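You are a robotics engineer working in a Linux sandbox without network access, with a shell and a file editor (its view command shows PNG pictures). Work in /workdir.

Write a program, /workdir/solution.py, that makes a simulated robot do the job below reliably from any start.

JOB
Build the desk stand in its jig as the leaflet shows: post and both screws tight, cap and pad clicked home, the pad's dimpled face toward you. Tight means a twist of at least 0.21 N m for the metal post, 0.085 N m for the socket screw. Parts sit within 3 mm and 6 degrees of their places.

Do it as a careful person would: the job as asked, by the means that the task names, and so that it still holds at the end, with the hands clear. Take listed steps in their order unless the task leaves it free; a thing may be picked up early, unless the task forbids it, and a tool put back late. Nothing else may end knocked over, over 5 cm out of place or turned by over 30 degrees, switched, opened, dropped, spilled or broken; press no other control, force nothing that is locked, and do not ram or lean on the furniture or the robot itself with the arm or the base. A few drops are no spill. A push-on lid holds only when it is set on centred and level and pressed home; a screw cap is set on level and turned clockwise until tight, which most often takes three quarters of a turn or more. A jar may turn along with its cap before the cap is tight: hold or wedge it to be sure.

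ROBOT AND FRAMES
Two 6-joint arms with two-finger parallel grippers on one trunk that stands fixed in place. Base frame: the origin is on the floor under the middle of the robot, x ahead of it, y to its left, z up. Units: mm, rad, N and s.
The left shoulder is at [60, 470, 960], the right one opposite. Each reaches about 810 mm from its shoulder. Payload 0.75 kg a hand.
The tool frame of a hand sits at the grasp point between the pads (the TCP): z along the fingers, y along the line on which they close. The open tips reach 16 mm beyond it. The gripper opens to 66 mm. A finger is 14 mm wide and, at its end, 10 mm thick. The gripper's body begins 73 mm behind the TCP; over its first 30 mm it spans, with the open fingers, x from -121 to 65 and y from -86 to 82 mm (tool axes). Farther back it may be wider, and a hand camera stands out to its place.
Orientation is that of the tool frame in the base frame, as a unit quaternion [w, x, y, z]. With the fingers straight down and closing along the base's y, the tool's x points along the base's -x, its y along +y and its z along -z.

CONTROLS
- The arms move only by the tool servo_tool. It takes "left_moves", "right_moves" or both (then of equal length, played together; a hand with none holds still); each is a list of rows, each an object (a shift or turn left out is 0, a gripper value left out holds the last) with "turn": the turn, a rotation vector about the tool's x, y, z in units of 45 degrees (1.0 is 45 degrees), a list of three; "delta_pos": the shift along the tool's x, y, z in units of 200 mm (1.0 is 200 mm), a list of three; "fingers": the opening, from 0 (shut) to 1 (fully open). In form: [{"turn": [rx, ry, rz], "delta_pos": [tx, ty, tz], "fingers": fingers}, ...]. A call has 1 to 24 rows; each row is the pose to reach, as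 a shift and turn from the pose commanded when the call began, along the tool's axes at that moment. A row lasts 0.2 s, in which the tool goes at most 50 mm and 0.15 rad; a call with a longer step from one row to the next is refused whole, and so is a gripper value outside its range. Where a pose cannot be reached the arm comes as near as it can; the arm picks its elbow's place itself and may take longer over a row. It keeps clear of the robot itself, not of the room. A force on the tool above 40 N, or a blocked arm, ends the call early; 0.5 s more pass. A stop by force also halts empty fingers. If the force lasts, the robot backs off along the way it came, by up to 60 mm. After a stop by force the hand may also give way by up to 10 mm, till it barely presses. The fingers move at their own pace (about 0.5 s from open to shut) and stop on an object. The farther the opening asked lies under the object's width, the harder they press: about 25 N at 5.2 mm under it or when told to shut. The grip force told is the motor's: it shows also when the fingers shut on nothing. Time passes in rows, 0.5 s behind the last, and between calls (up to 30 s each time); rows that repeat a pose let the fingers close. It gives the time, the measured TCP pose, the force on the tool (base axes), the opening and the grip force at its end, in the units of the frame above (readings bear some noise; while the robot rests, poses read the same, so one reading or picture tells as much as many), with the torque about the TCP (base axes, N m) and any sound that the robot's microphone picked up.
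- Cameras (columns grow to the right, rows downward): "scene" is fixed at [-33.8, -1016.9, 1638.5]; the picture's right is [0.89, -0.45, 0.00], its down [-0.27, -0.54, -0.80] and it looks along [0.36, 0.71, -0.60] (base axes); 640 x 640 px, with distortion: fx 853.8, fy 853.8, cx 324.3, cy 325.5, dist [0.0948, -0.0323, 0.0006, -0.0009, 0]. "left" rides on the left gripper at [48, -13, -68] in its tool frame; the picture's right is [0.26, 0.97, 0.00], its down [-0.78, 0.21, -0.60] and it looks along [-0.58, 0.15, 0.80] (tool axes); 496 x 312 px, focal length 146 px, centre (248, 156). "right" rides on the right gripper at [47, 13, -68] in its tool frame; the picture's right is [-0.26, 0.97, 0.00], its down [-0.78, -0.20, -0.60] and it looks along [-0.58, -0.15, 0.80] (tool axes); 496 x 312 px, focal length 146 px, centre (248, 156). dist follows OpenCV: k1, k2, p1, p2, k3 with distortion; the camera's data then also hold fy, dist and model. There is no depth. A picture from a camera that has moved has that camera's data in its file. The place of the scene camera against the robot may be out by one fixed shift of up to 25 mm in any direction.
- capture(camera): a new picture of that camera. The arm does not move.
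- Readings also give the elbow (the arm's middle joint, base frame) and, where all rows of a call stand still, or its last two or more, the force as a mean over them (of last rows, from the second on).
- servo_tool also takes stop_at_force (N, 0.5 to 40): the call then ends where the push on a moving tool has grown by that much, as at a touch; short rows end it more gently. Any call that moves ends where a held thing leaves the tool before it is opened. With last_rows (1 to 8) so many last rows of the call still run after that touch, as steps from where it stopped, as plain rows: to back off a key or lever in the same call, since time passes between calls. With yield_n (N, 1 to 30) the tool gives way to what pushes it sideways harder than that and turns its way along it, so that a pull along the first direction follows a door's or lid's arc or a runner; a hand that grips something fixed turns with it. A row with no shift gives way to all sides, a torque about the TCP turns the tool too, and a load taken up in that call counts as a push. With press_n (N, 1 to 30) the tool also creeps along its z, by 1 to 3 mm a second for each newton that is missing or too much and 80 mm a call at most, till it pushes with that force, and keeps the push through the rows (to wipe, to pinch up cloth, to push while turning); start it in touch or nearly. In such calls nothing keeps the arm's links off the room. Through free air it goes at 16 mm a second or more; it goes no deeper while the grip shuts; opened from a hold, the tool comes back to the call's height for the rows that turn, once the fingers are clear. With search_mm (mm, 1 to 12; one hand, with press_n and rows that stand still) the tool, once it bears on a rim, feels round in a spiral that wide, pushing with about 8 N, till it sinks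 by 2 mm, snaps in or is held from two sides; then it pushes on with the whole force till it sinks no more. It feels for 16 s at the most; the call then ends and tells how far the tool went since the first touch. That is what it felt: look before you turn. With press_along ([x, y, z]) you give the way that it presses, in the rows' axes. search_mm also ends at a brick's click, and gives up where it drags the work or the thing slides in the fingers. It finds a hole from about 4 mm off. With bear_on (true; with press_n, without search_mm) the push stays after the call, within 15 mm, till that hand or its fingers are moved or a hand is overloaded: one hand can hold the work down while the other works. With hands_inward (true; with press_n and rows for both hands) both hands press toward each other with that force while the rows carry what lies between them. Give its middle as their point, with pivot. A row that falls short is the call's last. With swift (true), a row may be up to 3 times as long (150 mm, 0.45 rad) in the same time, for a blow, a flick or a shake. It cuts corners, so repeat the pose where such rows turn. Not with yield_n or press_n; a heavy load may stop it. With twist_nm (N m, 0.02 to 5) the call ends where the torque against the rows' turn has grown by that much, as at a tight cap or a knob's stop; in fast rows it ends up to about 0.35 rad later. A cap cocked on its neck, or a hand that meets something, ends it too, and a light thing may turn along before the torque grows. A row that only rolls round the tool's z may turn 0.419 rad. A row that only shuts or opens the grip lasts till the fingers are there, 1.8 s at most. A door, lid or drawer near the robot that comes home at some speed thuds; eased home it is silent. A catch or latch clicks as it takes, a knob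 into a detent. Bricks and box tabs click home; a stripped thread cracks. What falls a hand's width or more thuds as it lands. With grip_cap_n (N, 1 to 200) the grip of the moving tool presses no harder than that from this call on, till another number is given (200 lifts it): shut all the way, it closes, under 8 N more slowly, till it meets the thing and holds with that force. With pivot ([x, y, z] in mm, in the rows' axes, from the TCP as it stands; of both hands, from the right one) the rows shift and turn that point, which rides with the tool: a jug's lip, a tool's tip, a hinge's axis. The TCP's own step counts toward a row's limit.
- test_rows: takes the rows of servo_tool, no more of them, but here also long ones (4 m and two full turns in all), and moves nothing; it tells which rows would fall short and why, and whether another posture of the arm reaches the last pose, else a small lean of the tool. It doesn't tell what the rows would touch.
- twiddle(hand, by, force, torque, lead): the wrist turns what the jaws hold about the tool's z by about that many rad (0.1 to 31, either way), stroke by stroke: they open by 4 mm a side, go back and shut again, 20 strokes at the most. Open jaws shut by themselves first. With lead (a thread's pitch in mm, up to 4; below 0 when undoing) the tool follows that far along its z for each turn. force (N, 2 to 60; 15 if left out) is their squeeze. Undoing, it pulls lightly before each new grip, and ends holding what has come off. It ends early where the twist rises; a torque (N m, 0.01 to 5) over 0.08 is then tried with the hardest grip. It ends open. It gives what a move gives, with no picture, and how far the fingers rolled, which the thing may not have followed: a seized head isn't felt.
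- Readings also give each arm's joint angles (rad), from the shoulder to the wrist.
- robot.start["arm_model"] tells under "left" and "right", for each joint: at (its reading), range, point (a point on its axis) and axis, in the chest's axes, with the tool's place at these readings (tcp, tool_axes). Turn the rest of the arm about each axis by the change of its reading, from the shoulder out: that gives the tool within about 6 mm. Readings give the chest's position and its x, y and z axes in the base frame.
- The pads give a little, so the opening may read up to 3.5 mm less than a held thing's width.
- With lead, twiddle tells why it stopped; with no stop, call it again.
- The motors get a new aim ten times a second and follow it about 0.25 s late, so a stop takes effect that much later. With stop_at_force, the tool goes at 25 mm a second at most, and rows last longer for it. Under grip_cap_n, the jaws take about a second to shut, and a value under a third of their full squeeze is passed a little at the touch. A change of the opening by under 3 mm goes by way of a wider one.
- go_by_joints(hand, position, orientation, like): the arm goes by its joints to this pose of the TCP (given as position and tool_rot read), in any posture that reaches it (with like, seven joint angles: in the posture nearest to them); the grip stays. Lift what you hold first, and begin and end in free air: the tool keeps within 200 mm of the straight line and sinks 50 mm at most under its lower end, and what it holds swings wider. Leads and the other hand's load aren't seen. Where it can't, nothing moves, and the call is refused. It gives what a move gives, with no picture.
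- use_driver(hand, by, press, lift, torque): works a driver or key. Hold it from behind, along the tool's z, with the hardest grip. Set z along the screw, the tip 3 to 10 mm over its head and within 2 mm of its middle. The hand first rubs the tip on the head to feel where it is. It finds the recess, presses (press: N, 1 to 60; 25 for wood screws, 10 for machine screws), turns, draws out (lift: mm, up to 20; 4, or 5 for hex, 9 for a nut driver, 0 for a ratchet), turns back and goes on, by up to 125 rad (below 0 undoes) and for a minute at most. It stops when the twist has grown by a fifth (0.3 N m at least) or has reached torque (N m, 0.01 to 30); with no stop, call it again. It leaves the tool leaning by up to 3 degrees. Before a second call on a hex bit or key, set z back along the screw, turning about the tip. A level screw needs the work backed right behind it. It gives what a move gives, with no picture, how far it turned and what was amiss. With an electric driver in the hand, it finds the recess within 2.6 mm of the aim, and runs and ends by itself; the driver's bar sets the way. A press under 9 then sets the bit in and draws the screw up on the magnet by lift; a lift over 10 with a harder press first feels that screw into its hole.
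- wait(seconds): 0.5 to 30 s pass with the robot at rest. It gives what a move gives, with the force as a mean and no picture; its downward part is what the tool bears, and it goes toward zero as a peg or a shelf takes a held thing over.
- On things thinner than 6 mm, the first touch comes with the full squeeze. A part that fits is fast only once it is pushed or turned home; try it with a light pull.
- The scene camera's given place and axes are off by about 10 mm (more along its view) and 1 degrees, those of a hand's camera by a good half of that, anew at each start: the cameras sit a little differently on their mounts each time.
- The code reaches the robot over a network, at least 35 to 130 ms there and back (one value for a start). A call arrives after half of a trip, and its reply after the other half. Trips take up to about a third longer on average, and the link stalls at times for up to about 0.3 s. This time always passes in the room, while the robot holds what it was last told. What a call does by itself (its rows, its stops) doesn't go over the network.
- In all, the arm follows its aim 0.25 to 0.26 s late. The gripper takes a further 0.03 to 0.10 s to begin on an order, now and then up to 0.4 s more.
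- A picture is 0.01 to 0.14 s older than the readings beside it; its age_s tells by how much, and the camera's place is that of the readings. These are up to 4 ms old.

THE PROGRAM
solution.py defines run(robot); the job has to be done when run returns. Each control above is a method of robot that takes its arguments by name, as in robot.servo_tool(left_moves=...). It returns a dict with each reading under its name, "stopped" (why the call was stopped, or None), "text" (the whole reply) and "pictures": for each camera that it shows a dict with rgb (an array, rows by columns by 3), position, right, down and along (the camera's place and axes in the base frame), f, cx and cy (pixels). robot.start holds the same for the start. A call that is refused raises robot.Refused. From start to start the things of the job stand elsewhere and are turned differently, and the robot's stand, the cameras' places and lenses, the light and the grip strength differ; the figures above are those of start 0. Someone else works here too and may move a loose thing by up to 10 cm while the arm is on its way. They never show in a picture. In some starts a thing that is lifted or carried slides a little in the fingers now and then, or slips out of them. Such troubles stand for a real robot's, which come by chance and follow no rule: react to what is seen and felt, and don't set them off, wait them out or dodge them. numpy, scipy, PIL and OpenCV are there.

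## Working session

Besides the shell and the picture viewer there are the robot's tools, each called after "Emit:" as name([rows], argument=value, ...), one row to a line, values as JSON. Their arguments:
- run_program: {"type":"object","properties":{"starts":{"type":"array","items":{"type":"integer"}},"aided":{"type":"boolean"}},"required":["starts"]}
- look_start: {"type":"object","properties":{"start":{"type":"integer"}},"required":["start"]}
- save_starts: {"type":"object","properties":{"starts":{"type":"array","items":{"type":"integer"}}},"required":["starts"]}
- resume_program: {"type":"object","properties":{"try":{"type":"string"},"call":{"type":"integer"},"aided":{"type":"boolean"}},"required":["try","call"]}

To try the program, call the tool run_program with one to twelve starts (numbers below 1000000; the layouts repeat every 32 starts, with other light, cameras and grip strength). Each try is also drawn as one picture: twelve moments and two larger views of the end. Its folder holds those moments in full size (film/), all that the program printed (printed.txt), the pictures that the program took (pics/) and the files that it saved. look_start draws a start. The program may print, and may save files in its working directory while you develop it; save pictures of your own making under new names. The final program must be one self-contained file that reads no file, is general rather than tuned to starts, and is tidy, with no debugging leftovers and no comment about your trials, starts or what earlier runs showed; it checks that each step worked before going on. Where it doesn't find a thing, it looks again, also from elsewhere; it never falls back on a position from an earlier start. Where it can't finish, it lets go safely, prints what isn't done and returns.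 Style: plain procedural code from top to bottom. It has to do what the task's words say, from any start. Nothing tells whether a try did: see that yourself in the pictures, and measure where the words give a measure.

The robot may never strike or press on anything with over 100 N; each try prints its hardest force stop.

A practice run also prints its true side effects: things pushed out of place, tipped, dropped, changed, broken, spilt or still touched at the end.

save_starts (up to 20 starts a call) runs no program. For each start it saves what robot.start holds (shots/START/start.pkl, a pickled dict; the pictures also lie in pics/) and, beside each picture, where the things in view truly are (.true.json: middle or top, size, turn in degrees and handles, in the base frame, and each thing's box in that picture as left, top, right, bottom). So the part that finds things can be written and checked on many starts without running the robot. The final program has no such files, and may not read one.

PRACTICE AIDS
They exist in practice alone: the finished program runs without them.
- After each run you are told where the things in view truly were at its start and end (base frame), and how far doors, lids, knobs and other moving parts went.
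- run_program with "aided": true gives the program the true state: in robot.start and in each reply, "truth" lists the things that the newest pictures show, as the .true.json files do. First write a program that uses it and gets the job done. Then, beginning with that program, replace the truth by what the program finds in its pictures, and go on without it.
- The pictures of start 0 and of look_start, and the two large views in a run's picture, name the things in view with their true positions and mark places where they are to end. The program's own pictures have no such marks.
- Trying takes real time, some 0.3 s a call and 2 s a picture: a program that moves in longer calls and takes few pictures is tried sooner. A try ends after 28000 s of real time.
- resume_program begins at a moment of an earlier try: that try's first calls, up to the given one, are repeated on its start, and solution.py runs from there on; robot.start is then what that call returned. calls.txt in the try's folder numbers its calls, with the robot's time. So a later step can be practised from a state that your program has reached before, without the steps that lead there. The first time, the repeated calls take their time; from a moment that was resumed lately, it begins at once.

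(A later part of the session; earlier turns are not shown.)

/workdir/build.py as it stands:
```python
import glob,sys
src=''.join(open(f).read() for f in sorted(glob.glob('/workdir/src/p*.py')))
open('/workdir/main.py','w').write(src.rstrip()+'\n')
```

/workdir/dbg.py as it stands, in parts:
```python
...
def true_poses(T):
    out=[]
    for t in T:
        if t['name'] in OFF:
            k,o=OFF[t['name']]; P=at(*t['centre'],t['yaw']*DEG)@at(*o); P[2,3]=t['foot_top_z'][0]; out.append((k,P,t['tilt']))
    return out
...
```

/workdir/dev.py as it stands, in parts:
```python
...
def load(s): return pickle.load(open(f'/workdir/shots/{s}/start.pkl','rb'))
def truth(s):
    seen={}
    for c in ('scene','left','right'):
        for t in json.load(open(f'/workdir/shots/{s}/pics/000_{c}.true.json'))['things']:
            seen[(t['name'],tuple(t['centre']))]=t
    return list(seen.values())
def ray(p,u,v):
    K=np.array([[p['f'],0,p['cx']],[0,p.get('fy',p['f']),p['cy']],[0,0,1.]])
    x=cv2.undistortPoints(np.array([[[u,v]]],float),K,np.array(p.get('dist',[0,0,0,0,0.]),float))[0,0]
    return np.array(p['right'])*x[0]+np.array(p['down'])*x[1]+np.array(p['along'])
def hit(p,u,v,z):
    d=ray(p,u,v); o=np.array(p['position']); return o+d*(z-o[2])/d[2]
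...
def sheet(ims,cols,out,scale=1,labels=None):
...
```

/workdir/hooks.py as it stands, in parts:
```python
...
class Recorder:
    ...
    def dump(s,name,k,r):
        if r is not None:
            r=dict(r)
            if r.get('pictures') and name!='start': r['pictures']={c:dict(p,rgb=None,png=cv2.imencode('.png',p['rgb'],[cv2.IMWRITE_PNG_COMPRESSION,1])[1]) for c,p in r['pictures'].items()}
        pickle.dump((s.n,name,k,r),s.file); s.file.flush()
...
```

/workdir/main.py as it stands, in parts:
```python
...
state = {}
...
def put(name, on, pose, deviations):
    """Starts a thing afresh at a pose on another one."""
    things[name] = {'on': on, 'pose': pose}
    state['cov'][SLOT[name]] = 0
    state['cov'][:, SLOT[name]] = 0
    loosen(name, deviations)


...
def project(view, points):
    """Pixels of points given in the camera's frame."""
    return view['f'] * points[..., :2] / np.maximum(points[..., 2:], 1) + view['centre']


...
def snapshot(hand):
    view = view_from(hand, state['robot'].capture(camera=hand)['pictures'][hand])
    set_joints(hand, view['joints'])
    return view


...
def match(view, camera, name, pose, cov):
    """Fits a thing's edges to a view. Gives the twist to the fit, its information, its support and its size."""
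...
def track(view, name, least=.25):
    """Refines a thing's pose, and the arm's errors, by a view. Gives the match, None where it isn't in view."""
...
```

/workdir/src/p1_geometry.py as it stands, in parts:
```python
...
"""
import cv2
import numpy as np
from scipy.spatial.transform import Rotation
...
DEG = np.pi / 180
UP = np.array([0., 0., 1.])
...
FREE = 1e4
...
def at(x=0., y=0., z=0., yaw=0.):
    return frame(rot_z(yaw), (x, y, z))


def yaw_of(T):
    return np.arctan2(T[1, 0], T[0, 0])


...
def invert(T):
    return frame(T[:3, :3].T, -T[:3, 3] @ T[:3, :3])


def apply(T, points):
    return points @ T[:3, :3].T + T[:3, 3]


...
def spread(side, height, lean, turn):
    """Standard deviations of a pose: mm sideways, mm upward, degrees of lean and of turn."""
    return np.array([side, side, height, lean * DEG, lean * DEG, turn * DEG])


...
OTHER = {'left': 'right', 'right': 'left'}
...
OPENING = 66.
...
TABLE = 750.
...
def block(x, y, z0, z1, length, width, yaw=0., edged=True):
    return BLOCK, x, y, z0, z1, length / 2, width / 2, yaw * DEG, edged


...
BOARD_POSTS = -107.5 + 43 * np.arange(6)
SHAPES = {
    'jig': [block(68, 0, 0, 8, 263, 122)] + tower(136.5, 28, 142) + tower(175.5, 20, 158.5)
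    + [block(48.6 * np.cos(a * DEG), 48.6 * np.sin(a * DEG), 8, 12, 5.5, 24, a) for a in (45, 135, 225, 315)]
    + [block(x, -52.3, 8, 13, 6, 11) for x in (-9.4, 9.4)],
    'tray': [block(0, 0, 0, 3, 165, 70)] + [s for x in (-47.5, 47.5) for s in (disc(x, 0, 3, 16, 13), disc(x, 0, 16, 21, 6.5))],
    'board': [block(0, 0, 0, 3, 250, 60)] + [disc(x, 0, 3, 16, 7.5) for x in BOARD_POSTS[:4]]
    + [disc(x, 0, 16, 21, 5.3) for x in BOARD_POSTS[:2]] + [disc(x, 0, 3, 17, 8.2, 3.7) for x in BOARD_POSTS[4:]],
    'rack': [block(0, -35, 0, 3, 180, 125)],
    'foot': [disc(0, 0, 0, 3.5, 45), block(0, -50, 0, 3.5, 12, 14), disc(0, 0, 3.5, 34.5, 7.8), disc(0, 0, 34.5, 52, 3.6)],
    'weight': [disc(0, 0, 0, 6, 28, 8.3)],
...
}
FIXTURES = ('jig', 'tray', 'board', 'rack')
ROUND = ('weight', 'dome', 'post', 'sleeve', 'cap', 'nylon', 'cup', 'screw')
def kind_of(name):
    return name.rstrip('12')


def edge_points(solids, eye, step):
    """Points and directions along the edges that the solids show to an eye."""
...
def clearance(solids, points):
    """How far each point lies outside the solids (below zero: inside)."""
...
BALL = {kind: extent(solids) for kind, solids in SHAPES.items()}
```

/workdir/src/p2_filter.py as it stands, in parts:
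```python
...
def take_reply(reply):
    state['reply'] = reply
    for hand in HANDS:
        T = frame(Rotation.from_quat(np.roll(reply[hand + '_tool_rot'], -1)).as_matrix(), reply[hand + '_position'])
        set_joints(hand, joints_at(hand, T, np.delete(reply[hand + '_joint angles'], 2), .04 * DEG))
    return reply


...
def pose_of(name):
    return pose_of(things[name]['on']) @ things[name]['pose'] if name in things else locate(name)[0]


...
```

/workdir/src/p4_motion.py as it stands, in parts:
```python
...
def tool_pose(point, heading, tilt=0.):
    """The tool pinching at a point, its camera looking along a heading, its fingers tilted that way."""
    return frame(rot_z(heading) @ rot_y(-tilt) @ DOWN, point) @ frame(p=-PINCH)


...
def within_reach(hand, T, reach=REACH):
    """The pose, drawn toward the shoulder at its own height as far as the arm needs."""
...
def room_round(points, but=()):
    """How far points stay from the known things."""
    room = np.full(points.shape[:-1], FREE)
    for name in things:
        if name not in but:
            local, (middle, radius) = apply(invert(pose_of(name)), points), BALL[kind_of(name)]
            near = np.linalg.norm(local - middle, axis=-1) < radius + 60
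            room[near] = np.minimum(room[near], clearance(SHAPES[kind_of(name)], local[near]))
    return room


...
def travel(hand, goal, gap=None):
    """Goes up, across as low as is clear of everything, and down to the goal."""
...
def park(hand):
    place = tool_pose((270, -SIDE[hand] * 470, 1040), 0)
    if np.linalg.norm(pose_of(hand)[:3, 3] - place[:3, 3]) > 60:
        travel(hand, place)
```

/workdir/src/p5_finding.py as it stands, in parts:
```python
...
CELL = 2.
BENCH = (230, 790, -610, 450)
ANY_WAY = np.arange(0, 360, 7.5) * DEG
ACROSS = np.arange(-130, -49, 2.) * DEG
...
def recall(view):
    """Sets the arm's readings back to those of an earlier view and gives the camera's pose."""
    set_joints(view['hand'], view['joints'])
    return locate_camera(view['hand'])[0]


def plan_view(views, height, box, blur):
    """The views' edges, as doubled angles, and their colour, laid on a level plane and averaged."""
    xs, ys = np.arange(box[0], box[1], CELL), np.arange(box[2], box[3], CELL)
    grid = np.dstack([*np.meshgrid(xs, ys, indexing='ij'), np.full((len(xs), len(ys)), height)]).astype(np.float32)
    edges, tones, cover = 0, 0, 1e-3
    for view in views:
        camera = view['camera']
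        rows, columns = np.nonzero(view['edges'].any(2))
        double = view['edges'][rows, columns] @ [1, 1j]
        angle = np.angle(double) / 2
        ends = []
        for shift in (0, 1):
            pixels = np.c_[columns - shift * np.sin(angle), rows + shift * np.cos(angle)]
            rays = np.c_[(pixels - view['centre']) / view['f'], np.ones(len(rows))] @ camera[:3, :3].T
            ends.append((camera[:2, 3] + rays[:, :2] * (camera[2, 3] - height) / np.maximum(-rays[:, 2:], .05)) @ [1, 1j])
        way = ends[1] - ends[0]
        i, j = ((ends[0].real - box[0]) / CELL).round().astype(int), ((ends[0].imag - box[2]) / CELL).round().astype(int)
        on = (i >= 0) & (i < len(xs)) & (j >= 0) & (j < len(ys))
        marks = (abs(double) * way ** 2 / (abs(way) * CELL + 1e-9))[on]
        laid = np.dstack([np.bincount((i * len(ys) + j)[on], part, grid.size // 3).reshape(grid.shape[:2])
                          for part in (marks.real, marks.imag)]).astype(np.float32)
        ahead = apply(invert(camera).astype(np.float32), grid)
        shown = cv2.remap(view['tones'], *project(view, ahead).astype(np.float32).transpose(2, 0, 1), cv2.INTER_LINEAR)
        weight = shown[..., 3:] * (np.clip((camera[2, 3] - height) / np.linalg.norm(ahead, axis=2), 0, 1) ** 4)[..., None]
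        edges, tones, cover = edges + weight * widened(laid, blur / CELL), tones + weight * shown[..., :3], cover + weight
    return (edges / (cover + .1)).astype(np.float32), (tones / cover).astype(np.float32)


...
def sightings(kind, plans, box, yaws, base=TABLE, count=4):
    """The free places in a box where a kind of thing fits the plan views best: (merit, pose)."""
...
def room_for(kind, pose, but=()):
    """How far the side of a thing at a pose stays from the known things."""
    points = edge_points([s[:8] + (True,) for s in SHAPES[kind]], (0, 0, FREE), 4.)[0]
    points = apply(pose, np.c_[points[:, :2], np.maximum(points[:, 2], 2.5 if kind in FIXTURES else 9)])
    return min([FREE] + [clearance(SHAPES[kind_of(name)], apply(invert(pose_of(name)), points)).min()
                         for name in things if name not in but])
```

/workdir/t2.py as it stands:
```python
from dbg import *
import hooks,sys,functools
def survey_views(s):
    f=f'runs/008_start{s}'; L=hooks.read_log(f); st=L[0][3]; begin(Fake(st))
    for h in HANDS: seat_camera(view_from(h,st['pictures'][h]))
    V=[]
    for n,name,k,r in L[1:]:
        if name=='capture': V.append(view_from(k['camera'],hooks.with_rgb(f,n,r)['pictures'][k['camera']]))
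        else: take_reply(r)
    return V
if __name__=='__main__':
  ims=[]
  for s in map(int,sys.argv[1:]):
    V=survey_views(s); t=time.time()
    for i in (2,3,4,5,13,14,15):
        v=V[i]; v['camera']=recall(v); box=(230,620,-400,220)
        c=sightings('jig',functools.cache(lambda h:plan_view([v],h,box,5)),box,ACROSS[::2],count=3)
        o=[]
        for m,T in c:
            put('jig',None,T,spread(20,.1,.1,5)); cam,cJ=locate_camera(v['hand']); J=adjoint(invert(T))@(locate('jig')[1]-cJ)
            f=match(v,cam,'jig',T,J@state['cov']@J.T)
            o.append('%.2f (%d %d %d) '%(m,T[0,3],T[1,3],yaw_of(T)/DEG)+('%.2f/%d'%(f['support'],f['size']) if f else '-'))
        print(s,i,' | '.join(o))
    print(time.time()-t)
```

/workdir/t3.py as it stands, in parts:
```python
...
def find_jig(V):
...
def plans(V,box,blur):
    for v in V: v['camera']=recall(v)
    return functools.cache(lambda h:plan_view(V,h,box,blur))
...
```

Emit:
resume_program(try="010_start0", call=14, aided=true)

```text
start 0: the program ran to its end; ended at 56 s after 18 calls; force stops 0; side effects: none; picture: runs/026_start0/film.png
truly, at the start (base frame, mm): foot plate middle [363.0, 71.0, 776.0], turned 0.0 degrees; steel weight middle [525.0, 226.0, 769.0], turned -91.0 degrees; steel weight middle [522.0, 131.0, 769.0], turned -91.0 degrees; base dome middle [404.0, 213.0, 766.0], turned 24.0 degrees; grip sleeve middle [627.0, 192.0, 790.0], turned 33.0 degrees; arm collar middle [376.0, -308.0, 765.0], turned -114.0 degrees; swivel arm middle [553.0, -270.0, 766.0], turned 162.0 degrees; pad holder middle [461.0, -293.0, 766.0], turned 103.0 degrees; nylon washer middle [558.0, 54.0, 767.0], turned -90.0 degrees; brass cup washer middle [558.0, -32.0,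 769.0], turned -90.0 degrees; nylon washer middle [558.0, 11.0, 767.0], turned -90.0 degrees; brass cup washer middle [558.0, -75.0, 769.0], turned -90.0 degrees; metal post middle [445.0, 314.0, 805.0], turned 137.0 degrees; post cap middle [432.0, -410.0, 757.0], turned -170.0 degrees; sample charging pad middle [585.0, -443.0, 820.0], turned -91.0 degrees; socket screw middle [596.0, 127.0, 759.0], turned -139.0 degrees
truly, at the end (base frame, mm): foot plate middle [363.0, 71.0, 776.0], turned 0.0 degrees; steel weight middle [525.0, 226.0, 769.0], turned -91.0 degrees; steel weight middle [522.0, 131.0, 769.0], turned -91.0 degrees; base dome middle [404.0, 213.0, 766.0], turned 24.0 degrees; grip sleeve middle [627.0, 192.0, 790.0], turned 33.0 degrees; arm collar middle [376.0, -308.0, 765.0], turned -114.0 degrees; swivel arm middle [553.0, -270.0, 766.0], turned 162.0 degrees; pad holder middle [461.0, -293.0, 766.0], turned 103.0 degrees; nylon washer middle [558.0, 54.0, 767.0], turned -90.0 degrees; brass cup washer middle [558.0, -32.0, 769.0], turned -90.0 degrees; nylon washer middle [558.0, 11.0, 767.0], turned -90.0 degrees; brass cup washer middle [558.0, -75.0, 769.0], turned -90.0 degrees; metal post middle [445.0, 314.0, 805.0], turned 137.0 degrees; post cap middle [432.0, -410.0, 757.0], turned -170.0 degrees; sample charging pad middle [585.0, -443.0, 820.0], turned -91.0 degrees; socket screw middle [596.0, 127.0, 759.0], turned -139.0 degrees
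[ 587.17 -446.52  758.92] -89.86155137929167
[ 525.66 -446.52  915.33] [  3.53  11.75 107.18  -2.53  36.14   5.24]
[ 587.48 -466.52  925.44] [ 0.42 26.59 79.49 -0.13 58.91  0.47]
[ 597.17 -454.52  925.  ] [ 1.65 40.04 55.03  0.   84.93 91.65]
[ 592.8  -461.52  924.49] [   0.96   32.38   68.97   -0.14   70.65 -179.  ]
[ 595.04 -489.39  915.  ] [  -2.08   39.8    57.39    0.     82.81 -137.08]
[ 594.17 -451.52  905.  ] [   1.98   39.93   59.08    0.     80.99 -178.02]
```

```bash
cd /workdir; python - <<'E'
from dev import *
import glob
sheet(sorted(glob.glob('runs/026_start0/o_*.png')),2,'v/a.png',scale=1.4)
E
```

```text
(no output)
```

View /workdir/v/a.png

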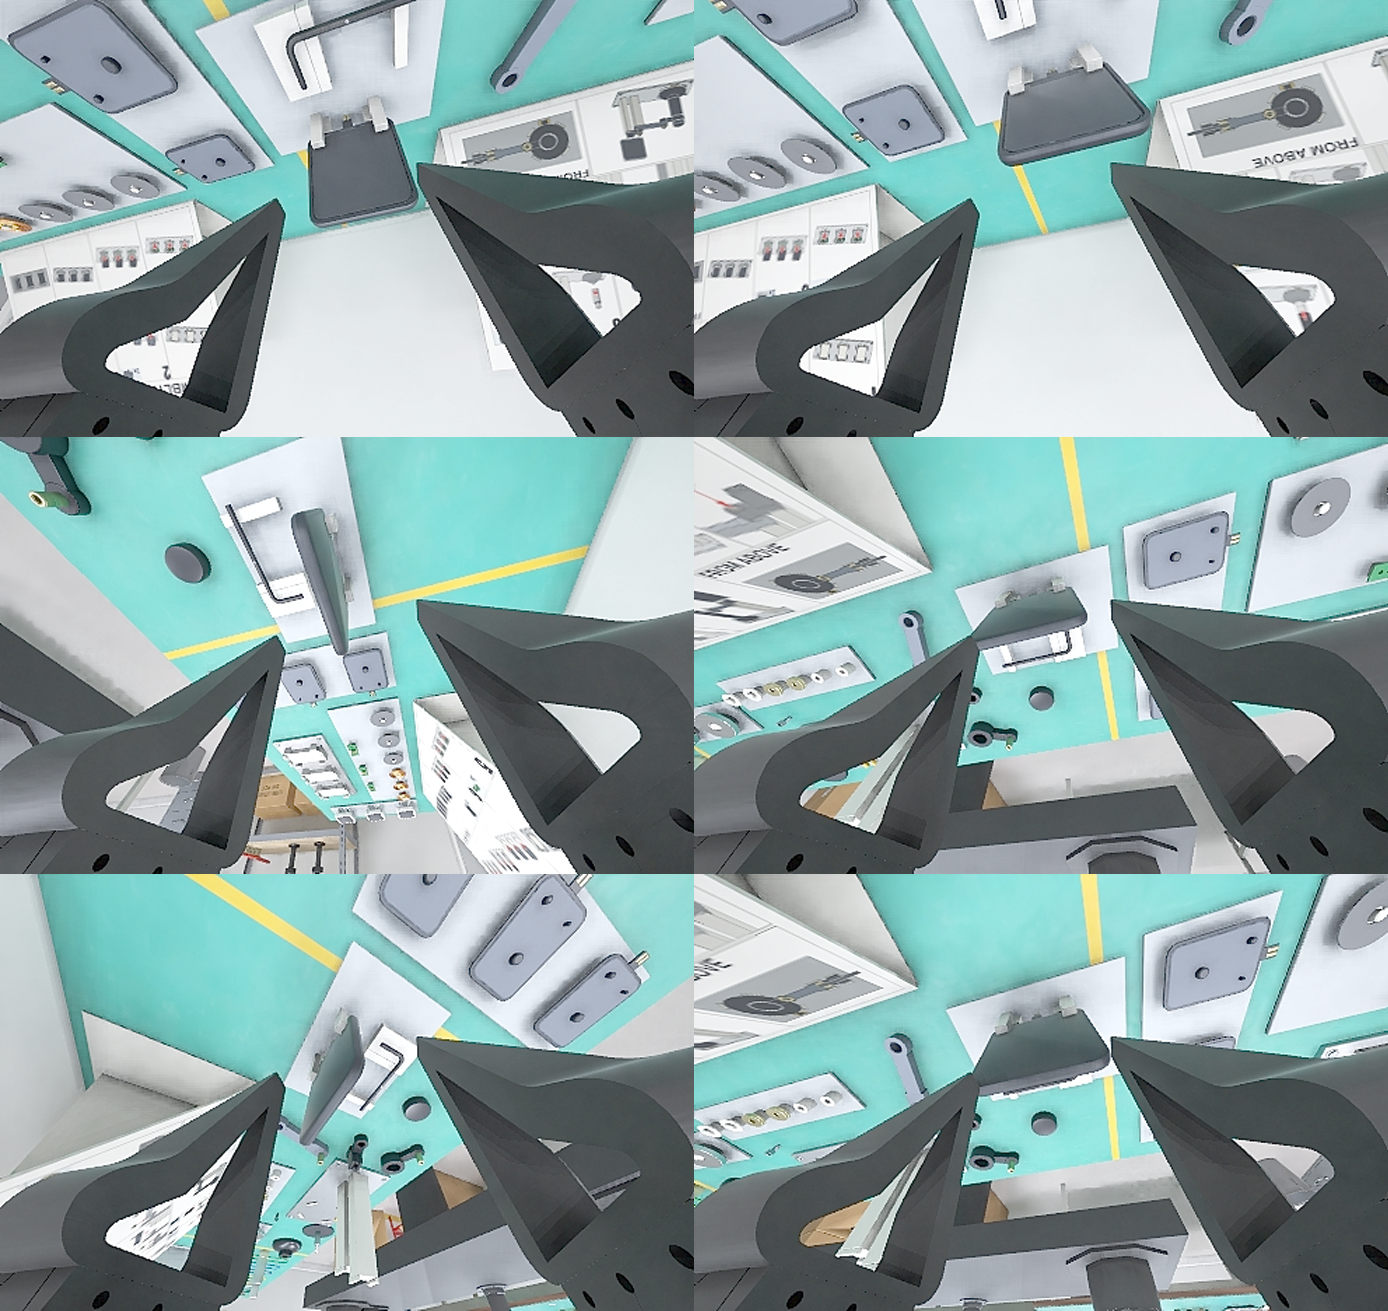

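```bash
cd /workdir; python - <<'E'
from dev import *
import glob
f=sorted(glob.glob('runs/026_start0/pics/*right.png')); print(f)
I=[np.array(Image.open(x).convert('RGB')).astype(float) for x in f[1:]]
def c(im,x,y,w,lo,hi): 
    a=im[max(0,y-w):y+w,max(0,x-w):x+w]; a=np.clip((a-lo)/(hi-lo),0,1)*255
    return cv2.resize(a.astype(np.uint8),(420,420),interpolation=cv2.INTER_CUBIC)
sheet([c(I[0],260,120,50,10,90),c(I[1],270,80,60,10,90),c(I[5],250,130,55,0,90),c(I[0],465,85,32,0,255)[::-1,::-1],c(I[1],390,85,55,0,255)[::-1,::-1],c(I[2],232,100,60,0,110)],3,'v/a.png')
E
python - <<'E'
import glob
print(glob.glob('/workdir/v/*'))
E
```

```text
['runs/026_start0/pics/027_right.png', 'runs/026_start0/pics/030_right.png', 'runs/026_start0/pics/032_right.png', 'runs/026_start0/pics/036_right.png', 'runs/026_start0/pics/039_right.png', 'runs/026_start0/pics/041_right.png']
['/workdir/v/tone5.png', '/workdir/v/tone3.png', '/workdir/v/tone0.png', '/workdir/v/tone1.png', '/workdir/v/tone6.png', '/workdir/v/a.png', '/workdir/v/tone7.png', '/workdir/v/tone10.png', '/workdir/v/tone9.png', '/workdir/v/parts0.png', '/workdir/v/leaf0.png', '/workdir/v/tone2.png', '/workdir/v/tone4.png', '/workdir/v/tone8.png', '/workdir/v/scenes.png', '/workdir/v/b.png', '/workdir/v/tone11.png']Traceback (most recent call last):
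  File "<stdin>", line 8, in <module>
IndexError: list index out of range
```

View /workdir/v/a.png

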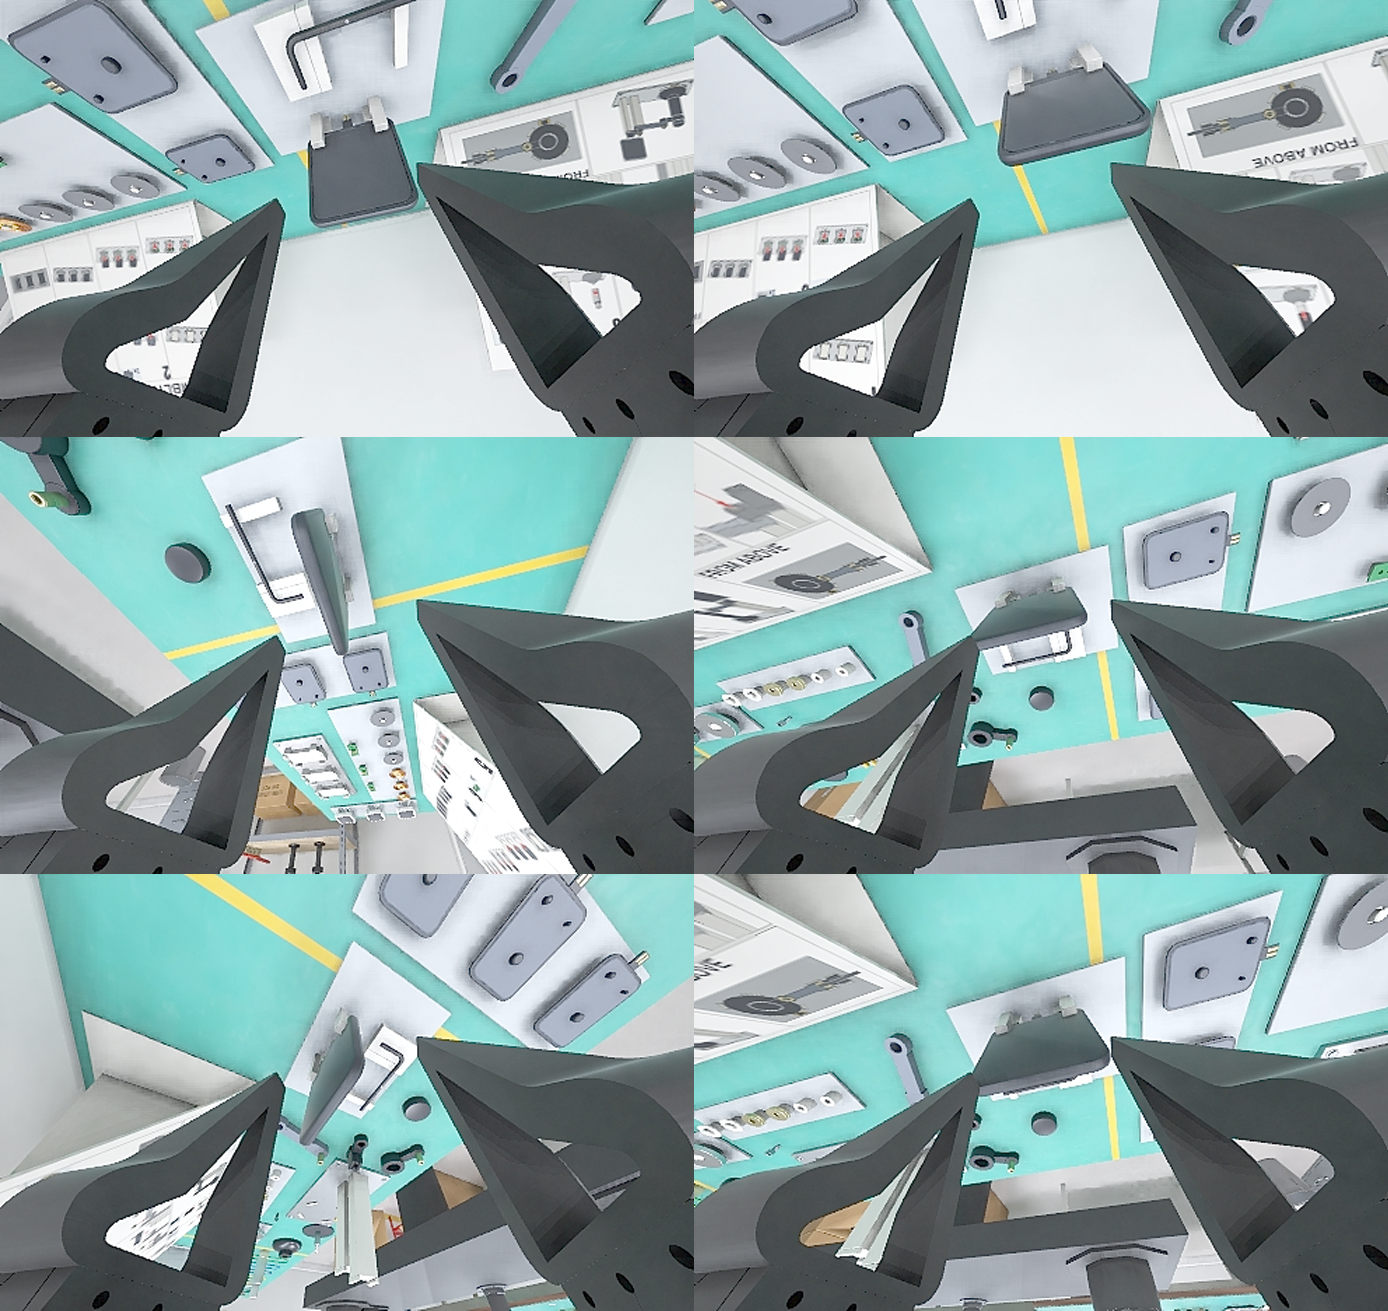

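```bash
cd /workdir; python - <<'E'
from dev import *
import glob
f=sorted(glob.glob('runs/026_start0/pics/*right.png'))
I=[np.array(Image.open(x).convert('RGB')).astype(float) for x in f]
def c(im,x,y,w,lo,hi): 
    a=im[max(0,y-w):y+w,max(0,x-w):x+w]; a=np.clip((a-lo)/(hi-lo),0,1)*255
    return cv2.resize(a.astype(np.uint8),(330,330),interpolation=cv2.INTER_CUBIC)
sheet([c(I[0],260,120,50,10,90),c(I[1],270,80,60,10,90),c(I[5],250,130,55,0,90),c(I[0],465,85,31,0,255)[::-1,::-1],c(I[1],390,85,55,0,255)[::-1,::-1],c(I[2],232,100,60,0,110)],3,'v/a.png')
E
```

```text
(no output)
```

View /workdir/v/a.png

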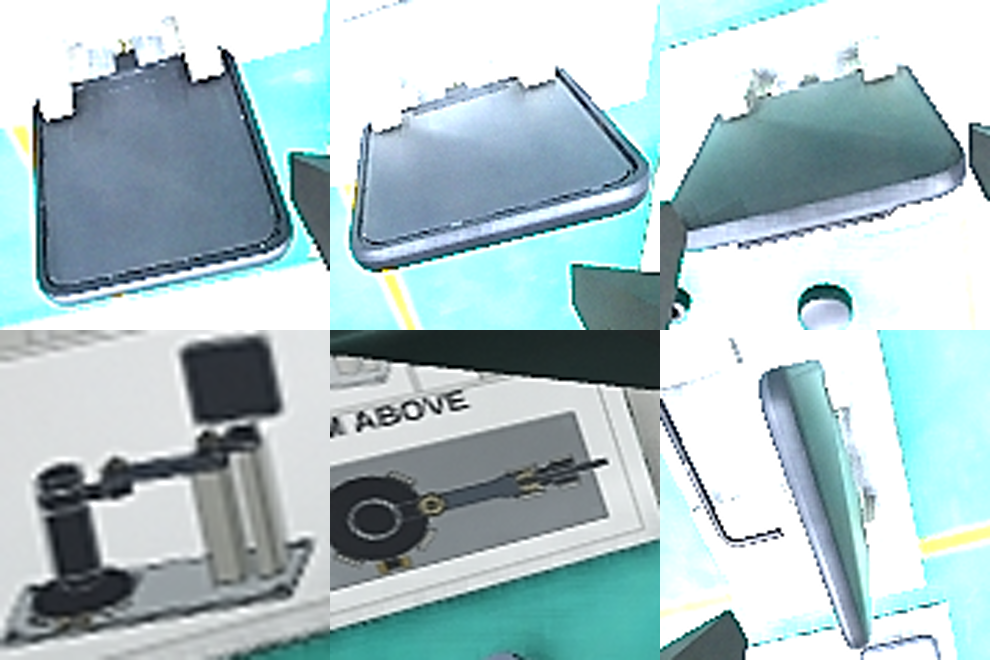

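```bash
cd /workdir
python - <<'E'
from dev import *
sheet([f'v/tone{s}.png' for s in range(12)],3,'v/a.png',scale=.85,labels=list(range(12)))
E
```

```text
(no output)
```

View /workdir/v/a.png

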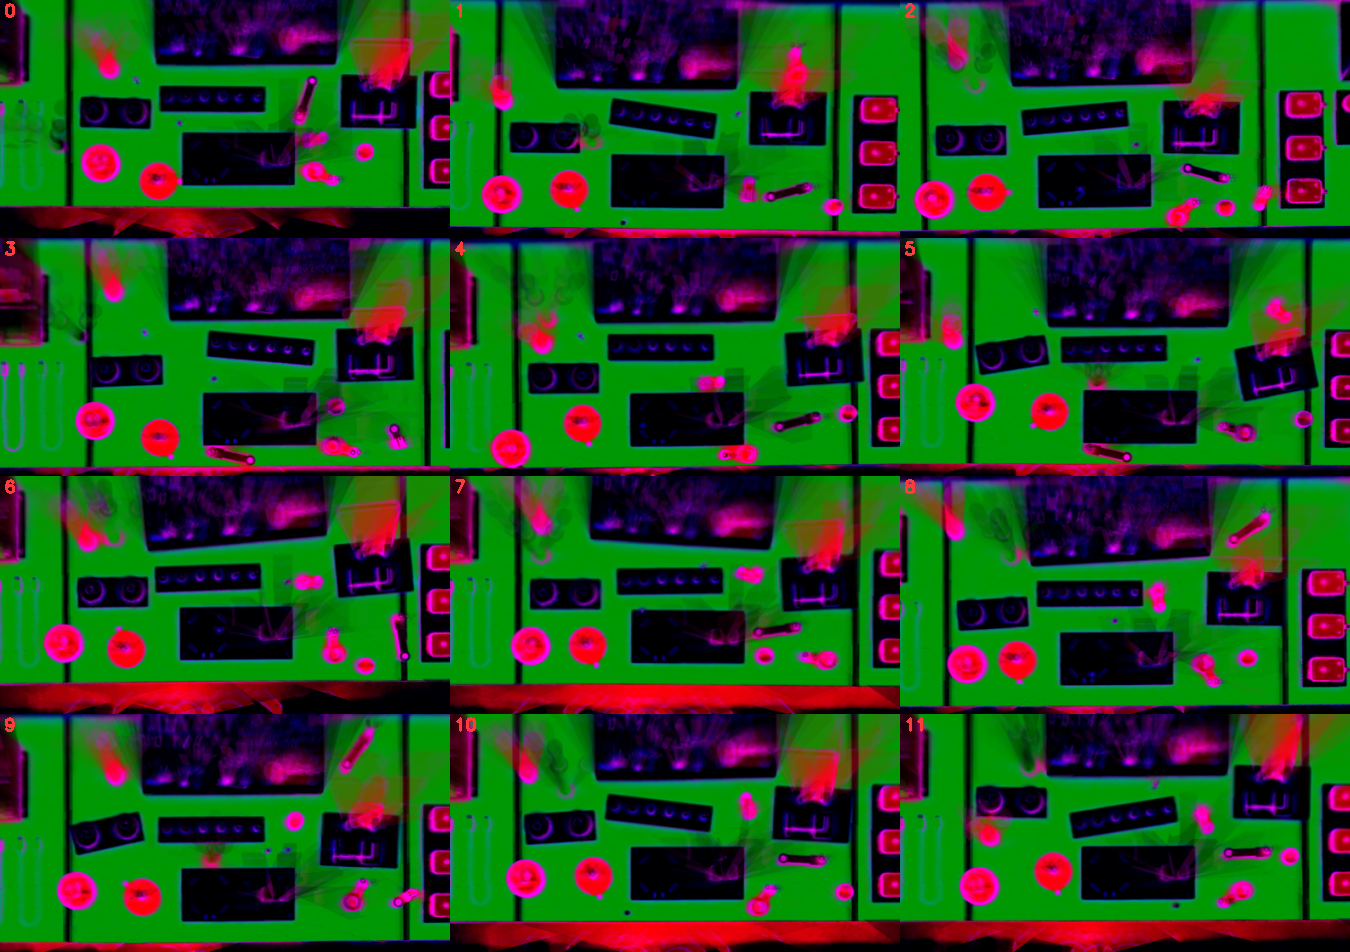

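```bash
cd /workdir; cat > /tmp/p.py <<'E'
import sys; sys.path.insert(0,'/workdir')
from dev import *
np.set_printoptions(suppress=True,precision=0)
p=load(0)['pictures']['scene']; o=np.array(p['position'])
def at_y(u,v,y): d=ray(p,u,v); return o+d*(y-o[1])/d[1]
a=hit(p,388,305,750); b=hit(p,534,442,750); print('leaflet',a,b,at_y(471,153,a[1]))
print('far edge',hit(p,640,400,750),hit(p,400,232,750),hit(p,370,190,750))
print('box foot',hit(p,302,245,750),hit(p,365,216,750)); y=hit(p,365,216,750)[1]; print(at_y(368,182,y),at_y(330,198,y),at_y(300,228,y))
print('tape',hit(p,200,282,750),hit(p,385,435+170,750))
from t3 import *
ims=[]
for s in (0,3,7,10):
    V=survey_views(s); find_jig(V); box=(230,860,-610,520); tn=plans(V,box,2)(750)[1]
    mat=tn[...,0]; print(s,(mat.mean(1)[-60::3]*100).round(), (mat[185:250].mean(0)[-160::6]*100).round())
    ims.append((255*mat[::-1,::-1]).astype(np.uint8))
sheet(ims,2,'v/a.png',scale=.9)
E
python /tmp/p.py
```

```text
leaflet [619.  34. 750.] [ 638. -356.  750.] [ 762.   34. 1012.]
far edge [ 838. -354.  750.] [766. 240. 750.] [798. 421. 750.]
box foot [569. 284. 750.] [734. 328. 750.]
[738. 328. 827.] [653. 328. 812.] [585. 328. 761.]
tape [346. 252. 750.] [ 308. -496.  750.]
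0 [37. 37. 38. 38. 39. 40. 41. 42. 42. 42. 42. 42. 42. 42. 42. 40. 36. 25.  8.  1.] [43. 55. 69. 78. 83. 87. 92.  1. 68. 97. 98. 98. 99. 99. 99. 39.  1.  0.  1.  4. 14. 13. 16. 17.  9.  6.  4.]
3 [35. 35. 36. 36. 36. 37. 37. 36. 31. 16.  2.  0.  0.  0.  0.  0.  0.  0.  0.  0.] [57. 71. 75. 26. 15. 93. 98. 97. 95. 93. 92. 86. 18. 11.  5.  3.  2.  1.  1.  1.  0.  0.  0.  0.  0.  0.  0.]
7 [33. 34. 35. 35. 35. 36. 36. 37. 38. 39. 41. 41. 42. 42. 42. 41. 38. 29. 16.  5.] [88. 74. 49. 46. 49. 62. 70. 21.  5. 84. 91. 93. 95. 96. 97. 93.  5.  0.  0.  1.  5.  6.  6. 10.  8.  5.  4.]
10 [34. 34. 35. 36. 37. 37. 38. 38. 39. 40. 40. 40. 40. 40. 40. 39. 36. 26. 10.  2.] [74. 74. 81. 73. 50. 41. 36. 22.  0. 78. 84. 89. 94. 96. 98. 92.  1.  0.  0.  0.  5. 10.  9. 13.  9.  4.  4.]
```

View /workdir/v/a.png

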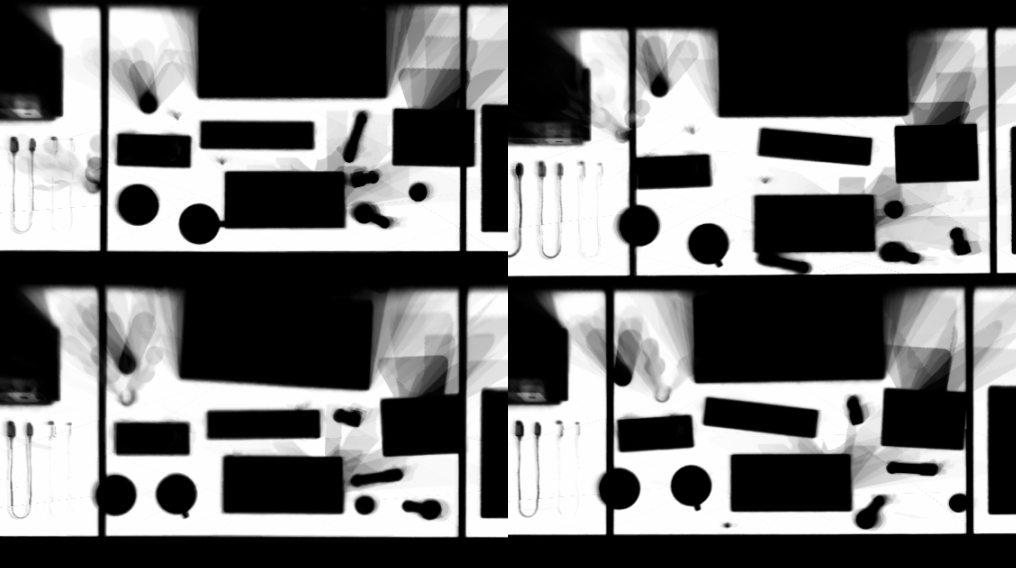

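```bash
cd /workdir; python - <<'E'
import re
s=open('src/p1_geometry.py').read()
s=s.replace("""    'rack': [block(0, -35, 0, 3, 180, 125)],
""","""    'rack': [block(0, -35, 0, 3, 180, 125), block(42, -62, 3, 20, 40, 52, edged=False), block(-48, -62, 3, 20, 14, 52, edged=False)]
    + [block(x, 0, 3, 48, 12, 30, edged=False) for x in (-33, 33)],
    'leaflet': [block(0, 20, 0, 1, 420, 40)],
""")
s=s.replace("""FIXTURES = (""","""# The leaning leaflet and the wall behind it, from the leaflet's lower edge.
BACKDROP = [block(0, 100 + 16 * k, -5, 30 * (k + 1), 426, 200) for k in range(9)] + [block(0, 245, -5, 600, 1600, 100)]
FIXTURES = (""")
open('src/p1_geometry.py','w').write(s)
s=open('src/p5_finding.py').read()
a=s.index('def plan_view(');
s=s.replace("BENCH = (230, 790, -610, 450)","""BENCH = (230, 810, -590, 430)
# Where the hands look from: x, y, heading and tilt in degrees.
STATIONS = {
    'right': [(340, -430, 0, 0), (340, -240, -20, 0), (340, -120, 30, 0), (340, 0, 0, 0), (440, -10, 35, 15), (440, -130, -10, 15),
              (520, -130, 20, 30), (440, -280, 20, 15), (540, -280, -15, 30), (640, -350, -25, 18), (650, -480, 25, 18),
              (550, -450, 0, 30), (440, -450, -20, 15)],
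    'left': [(340, 340, 0, 0), (340, 190, 20, 0), (340, 60, -30, 0), (340, -30, 0, 0), (440, 0, -35, 15), (520, 50, -20, 30),
             (440, 130, 10, 15), (540, 180, 15, 30), (550, 330, 0, 30), (440, 320, -10, 15)]}""")
s=s.replace('''def plan_view(views, height, box, blur):
    """The views' edges, as doubled angles, and their colour, laid on a level plane and averaged."""
''','''def unexplained(view):
    """The view with its camera's pose, and with the known things blanked out, all but the plates."""
    camera, shown = recall(view), np.ones(view['free'].shape, np.float32)
    for name in things:
        for solid in SHAPES[kind_of(name)][name in FIXTURES:]:
            ahead = apply(invert(camera) @ pose_of(name), edge_points([solid[:8] + (True,)], FREE * UP, 4.)[0])
            if ahead[:, 2].min() > 10:
                cv2.fillConvexPoly(shown, cv2.convexHull(project(view, ahead).round().astype(np.int32)), 0)
    shown = cv2.erode(shown, np.ones((3, 3)))[..., None]
    return dict(view, camera=camera, edges=view['edges'] * shown, tones=np.dstack([view['tones'][..., :3], view['tones'][..., 3:] * shown]))


def plan_views(views, box, blur):
    views = [unexplained(view) for view in views]
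    return functools.cache(lambda height: plan_view(views, height, box, blur))


def plan_view(views, height, box, blur):
    """The views' edges, as doubled angles, and their colour, laid on a level plane and averaged."""
''')
s=s.replace('''    return min([FREE] + [clearance(SHAPES[kind_of(name)], apply(invert(pose_of(name)), points)).min()
                         for name in things if name not in but])
''','''    return room_round(points, but).min()


def refine(views, names, least=.3):
    for view in views:
        recall(view)
        for name in names:
            track(view, name, least)


def find_jig(views):
    box, found = (230, 620, -400, 220), []
    for view in views:
        if view['middling']:
            found += [(*best, recall(view)) for best in sightings('jig', plan_views([view], box, 5), box, ACROSS[::2], count=1)]
    _, pose, camera = max(found, key=lambda best: best[0])
    put('jig', None, pose, spread(20, .1, .1, 5))
    refine(sorted(views, key=lambda view: np.linalg.norm(recall(view)[:2, 3] - camera[:2, 3])), ['jig'], .35)


def backing(name, pose, views):
    """How well the nearest views bear out a part at a pose."""
    middle, radius = BALL[kind_of(name)]
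    cov = np.diag(spread(2.5, .1, .1, 0 if kind_of(name) in ROUND else 5) ** 2)
    supports = []
    for view in sorted(views, key=lambda view: np.linalg.norm(recall(view)[:3, 3] - pose[:3, 3])):
        found = match(view, recall(view), name, pose, cov)
        supports += [found['support']] if found else []
        if len(supports) == 4:
            break
    return sum(supports) / max(len(supports), 2)


def find_part(name, views, plans, box):
    """Puts a loose part where the views show it best. Gives whether they do show it."""
    kind = kind_of(name)
    things.pop(name, None)
    found = [best for base in (TABLE, TABLE + 3, TABLE + 8)
             for best in sightings(kind, plans, box, [0] if kind in ROUND else ANY_WAY, base, 3)]
    found = [(merit + backing(name, pose, views), pose) for merit, pose in sorted(found, key=lambda best: -best[0])[:4]]
    state['found'] = found
    merit, pose = max(found, key=lambda best: best[0], default=(0, None))
    if merit > 0:
        put(name, None, pose, spread(3, .1, .1, 0 if kind in ROUND else 6))
    return name in things


def tour(hand, stations, height=975):
    park(OTHER[hand])
    views = []
    for x, y, heading, tilt in stations:
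        travel(hand, within_reach(hand, tool_pose((x, y, height), heading * DEG, tilt * DEG)), gap=OPENING)
        views.append(dict(snapshot(hand), middling=x < 400 and abs(y) < 130))
    return views


def survey(views):
    find_jig(views)
    plans = plan_views(views, BENCH, 2.5)
    state['leaflet'] = sightings('leaflet', plans, BENCH, ACROSS, count=1)[0][1]
    for name in FIXTURES[1:]:
        put(name, None, sightings(name, plans, BENCH, ACROSS, count=1)[0][1], spread(4, .1, .1, 2))
    refine(views, FIXTURES, .35)
    put('pad', 'rack', at(z=9), spread(1.5, .3, 1, 1.5))
    for k, number in enumerate('12'):
        put('weight' + number, 'tray', at(-47.5 + 95 * k, 0, 16), spread(.6, .2, .1, 0))
        put('nylon' + number, 'board', at(BOARD_POSTS[k], 0, 16), spread(.4, .2, .1, 0))
        put('cup' + number, 'board', at(BOARD_POSTS[k + 2], 0, 16), spread(.5, .2, .1, 0))
    for names, blur in ((('dome', 'foot', 'sleeve', 'post', 'collar', 'cap', 'arm', 'holder'), 2), (('screw1', 'screw2'), 1.6)):
        plans = plan_views(views, BENCH, blur)
        for name in names:
            find_part(name, views, plans, BENCH)
        refine(views, list(things))
    take_reply(state['reply'])
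''')
open('src/p5_finding.py','w').write(s)
s=open('src/p1_geometry.py').read().replace("import cv2\n","import functools\n\nimport cv2\n"); open('src/p1_geometry.py','w').write(s)
s=open('src/p4_motion.py').read()
s=s.replace('''    """How far points stay from the known things."""
    room = np.full(points.shape[:-1], FREE)
''','''    """How far points stay from the known things."""
    room = np.full(points.shape[:-1], FREE)
    if 'leaflet' in state:
        local = apply(invert(state['leaflet']), points)
        room[local[..., 1] > -40] = clearance(BACKDROP, local[local[..., 1] > -40])
''')
open('src/p4_motion.py','w').write(s)
E
python build.py; cat > t11.py <<'E'
import os; os.environ['OPENBLAS_NUM_THREADS']='1'
from t2 import *
g=M.find_part
def fp(name,*a):
    r=g(name,*a); f=sorted(state['found'],key=lambda b:-b[0]); T=f[0][1]
    tr=[p for kk,p,_ in TP if kk==kind_of(name)]; e=min([np.linalg.norm(T[:2,3]-p[:2,3]) for p in tr]+[999])
    print(name[:4],'%d/%d'%(100*f[0][0],100*max([a for a,b in f if np.linalg.norm(b[:2,3]-T[:2,3])>15]+[0])),'(%d)'%e if e<20 else T[:3,3].round().astype(int),end=' '); return r
M.find_part=fp
for s in map(int,sys.argv[1:]):
    V=survey_views(s); TP=true_poses(truth(s)); t=time.time(); print(s,end=' ')
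    for i,v in enumerate(V): v['middling']=i in(2,3,13,14)
    survey(V); print('L',state['leaflet'][:2,3],round(yaw_of(state['leaflet'])/DEG),'%.0fs'%(time.time()-t))
    pickle.dump(({k:v for k,v in state.items() if k!='robot'},dict(things),0),open(f'runs/008_start{s}/ck_survey.pkl','wb'))
E
(python t11.py 0 1 2 3 4 5 > o1.txt 2>&1 &); python t11.py 6 7 8 9 10 11 > o2.txt 2>&1; sleep 8; cat o1.txt o2.txt
```

```text
0 Traceback (most recent call last):
  File "/workdir/t11.py", line 12, in <module>
    survey(V); print('L',state['leaflet'][:2,3],round(yaw_of(state['leaflet'])/DEG),'%.0fs'%(time.time()-t))
    ~~~~~~^^^
  File "/workdir/main.py", line 1109, in survey
    state['leaflet'] = sightings('leaflet', plans, BENCH, ACROSS, count=1)[0][1]
                       ~~~~~~~~~^^^^^^^^^^^^^^^^^^^^^^^^^^^^^^^^^^^^^^^^^^
  File "/workdir/main.py", line 1021, in sightings
    add(merit, tops, yaw, 2, .3 / len(tops))
                             ~~~^~~~~~~~~~~
ZeroDivisionError: float division by zero
6 Traceback (most recent call last):
  File "/workdir/t11.py", line 12, in <module>
    survey(V); print('L',state['leaflet'][:2,3],round(yaw_of(state['leaflet'])/DEG),'%.0fs'%(time.time()-t))
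    ~~~~~~^^^
  File "/workdir/main.py", line 1109, in survey
    state['leaflet'] = sightings('leaflet', plans, BENCH, ACROSS, count=1)[0][1]
                       ~~~~~~~~~^^^^^^^^^^^^^^^^^^^^^^^^^^^^^^^^^^^^^^^^^^
  File "/workdir/main.py", line 1021, in sightings
    add(merit, tops, yaw, 2, .3 / len(tops))
                             ~~~^~~~~~~~~~~
ZeroDivisionError: float division by zero
```

```bash
cd /workdir; sed -i "s/'leaflet': \[block(0, 20, 0, 1, 420, 40)\]/'leaflet': [block(0, 20, -2, 1, 420, 40)]/" src/p1_geometry.py; python build.py; (python t11.py 0 1 2 3 4 5 > o1.txt 2>&1 &); python t11.py 6 7 8 9 10 11 > o2.txt 2>&1; sleep 10; cat o1.txt o2.txt
```

```text
Still running in the background as job /tmp/bash_jobs.1000/cf2cc1d5f8ab (pid 4555).
```

```bash
cd /workdir; cat o1.txt o2.txt; ps aux | grep t11 | head; free -m
```

```text
agent     4682  0.0  0.0   4320  2648 ?        S    13:26   0:00 grep t11
               total        used        free      shared  buff/cache   available
Mem:            3987        1200        2633          13         372        2787
Swap:              0           0           0
```

```bash
cd /workdir; pkill -INT -f t11.py; sleep 2; cat o1.txt o2.txt | cut -c1-330 | grep -v '^ '
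```

```text
6 dome 153/116 (7) foot 141/0 (7) slee 113/46 (9) post 101/52 (7) coll 45/29 [618 238 750] cap 64/42 [356 382 750] arm 63/50 [ 656 -298  753] hold 63/53 [286 296 750] scre 111/86 [420 -66 758] scre 112/85 [420 -66 758] L [ 266. -382.] -90 160s
7 dome 147/120 (3) foot 140/0 (2) slee 44/40 [ 376 -534  753] post 51/47 [ 412 -532  753] coll 103/0 (5) cap 126/65 (5) arm 93/76 (6) hold 90/54 (5) scre 71/60 [ 496 -424  750] scre 66/60 [ 496 -424  750] L [536.  18.] -88 104s
8 dome 142/124 (9) foot 139/52 (7) slee 85/49 (17) post 59/51 [ 386 -516  753] coll 117/0 (7) cap 143/87 (5) arm 73/62 [ 686 -404  753] hold 103/54 (7) scre 115/83 (7) scre 116/83 (7) L [504.  84.] -90 97s
9 dome 149/118 (5) foot 144/0 (4) slee 48/43 [ 328 -534  750] post 103/53 (3) coll 108/53 (2) cap 134/62 (4) arm 69/66 [ 242 -156  753] hold 99/66 (4) scre 81/79 [ 446 -330  753] scre 79/79 [ 446 -330  753] L [510.  34.] -90 82s
10 dome 31/29 [ 358 -284  753] foot 38/32 [ 258 -200  750] slee 95/50 (5) post 44/43 [ 420 -544  753] coll 52/52 [ 444 -374  750] cap 132/90 (3) arm 61/56 [ 642 -166  750] hold 59/43 [ 404 -572  753] scre 92/89 [662 -96 750] scre 97/89 [662 -96 750] L [300. 212.] -90 104s
11 dome 38/36 [ 370 -342  750] foot 43/36 [ 408 -588  753] slee 47/41 [ 390 -530  753] Traceback (most recent call last):
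KeyboardInterrupt
```

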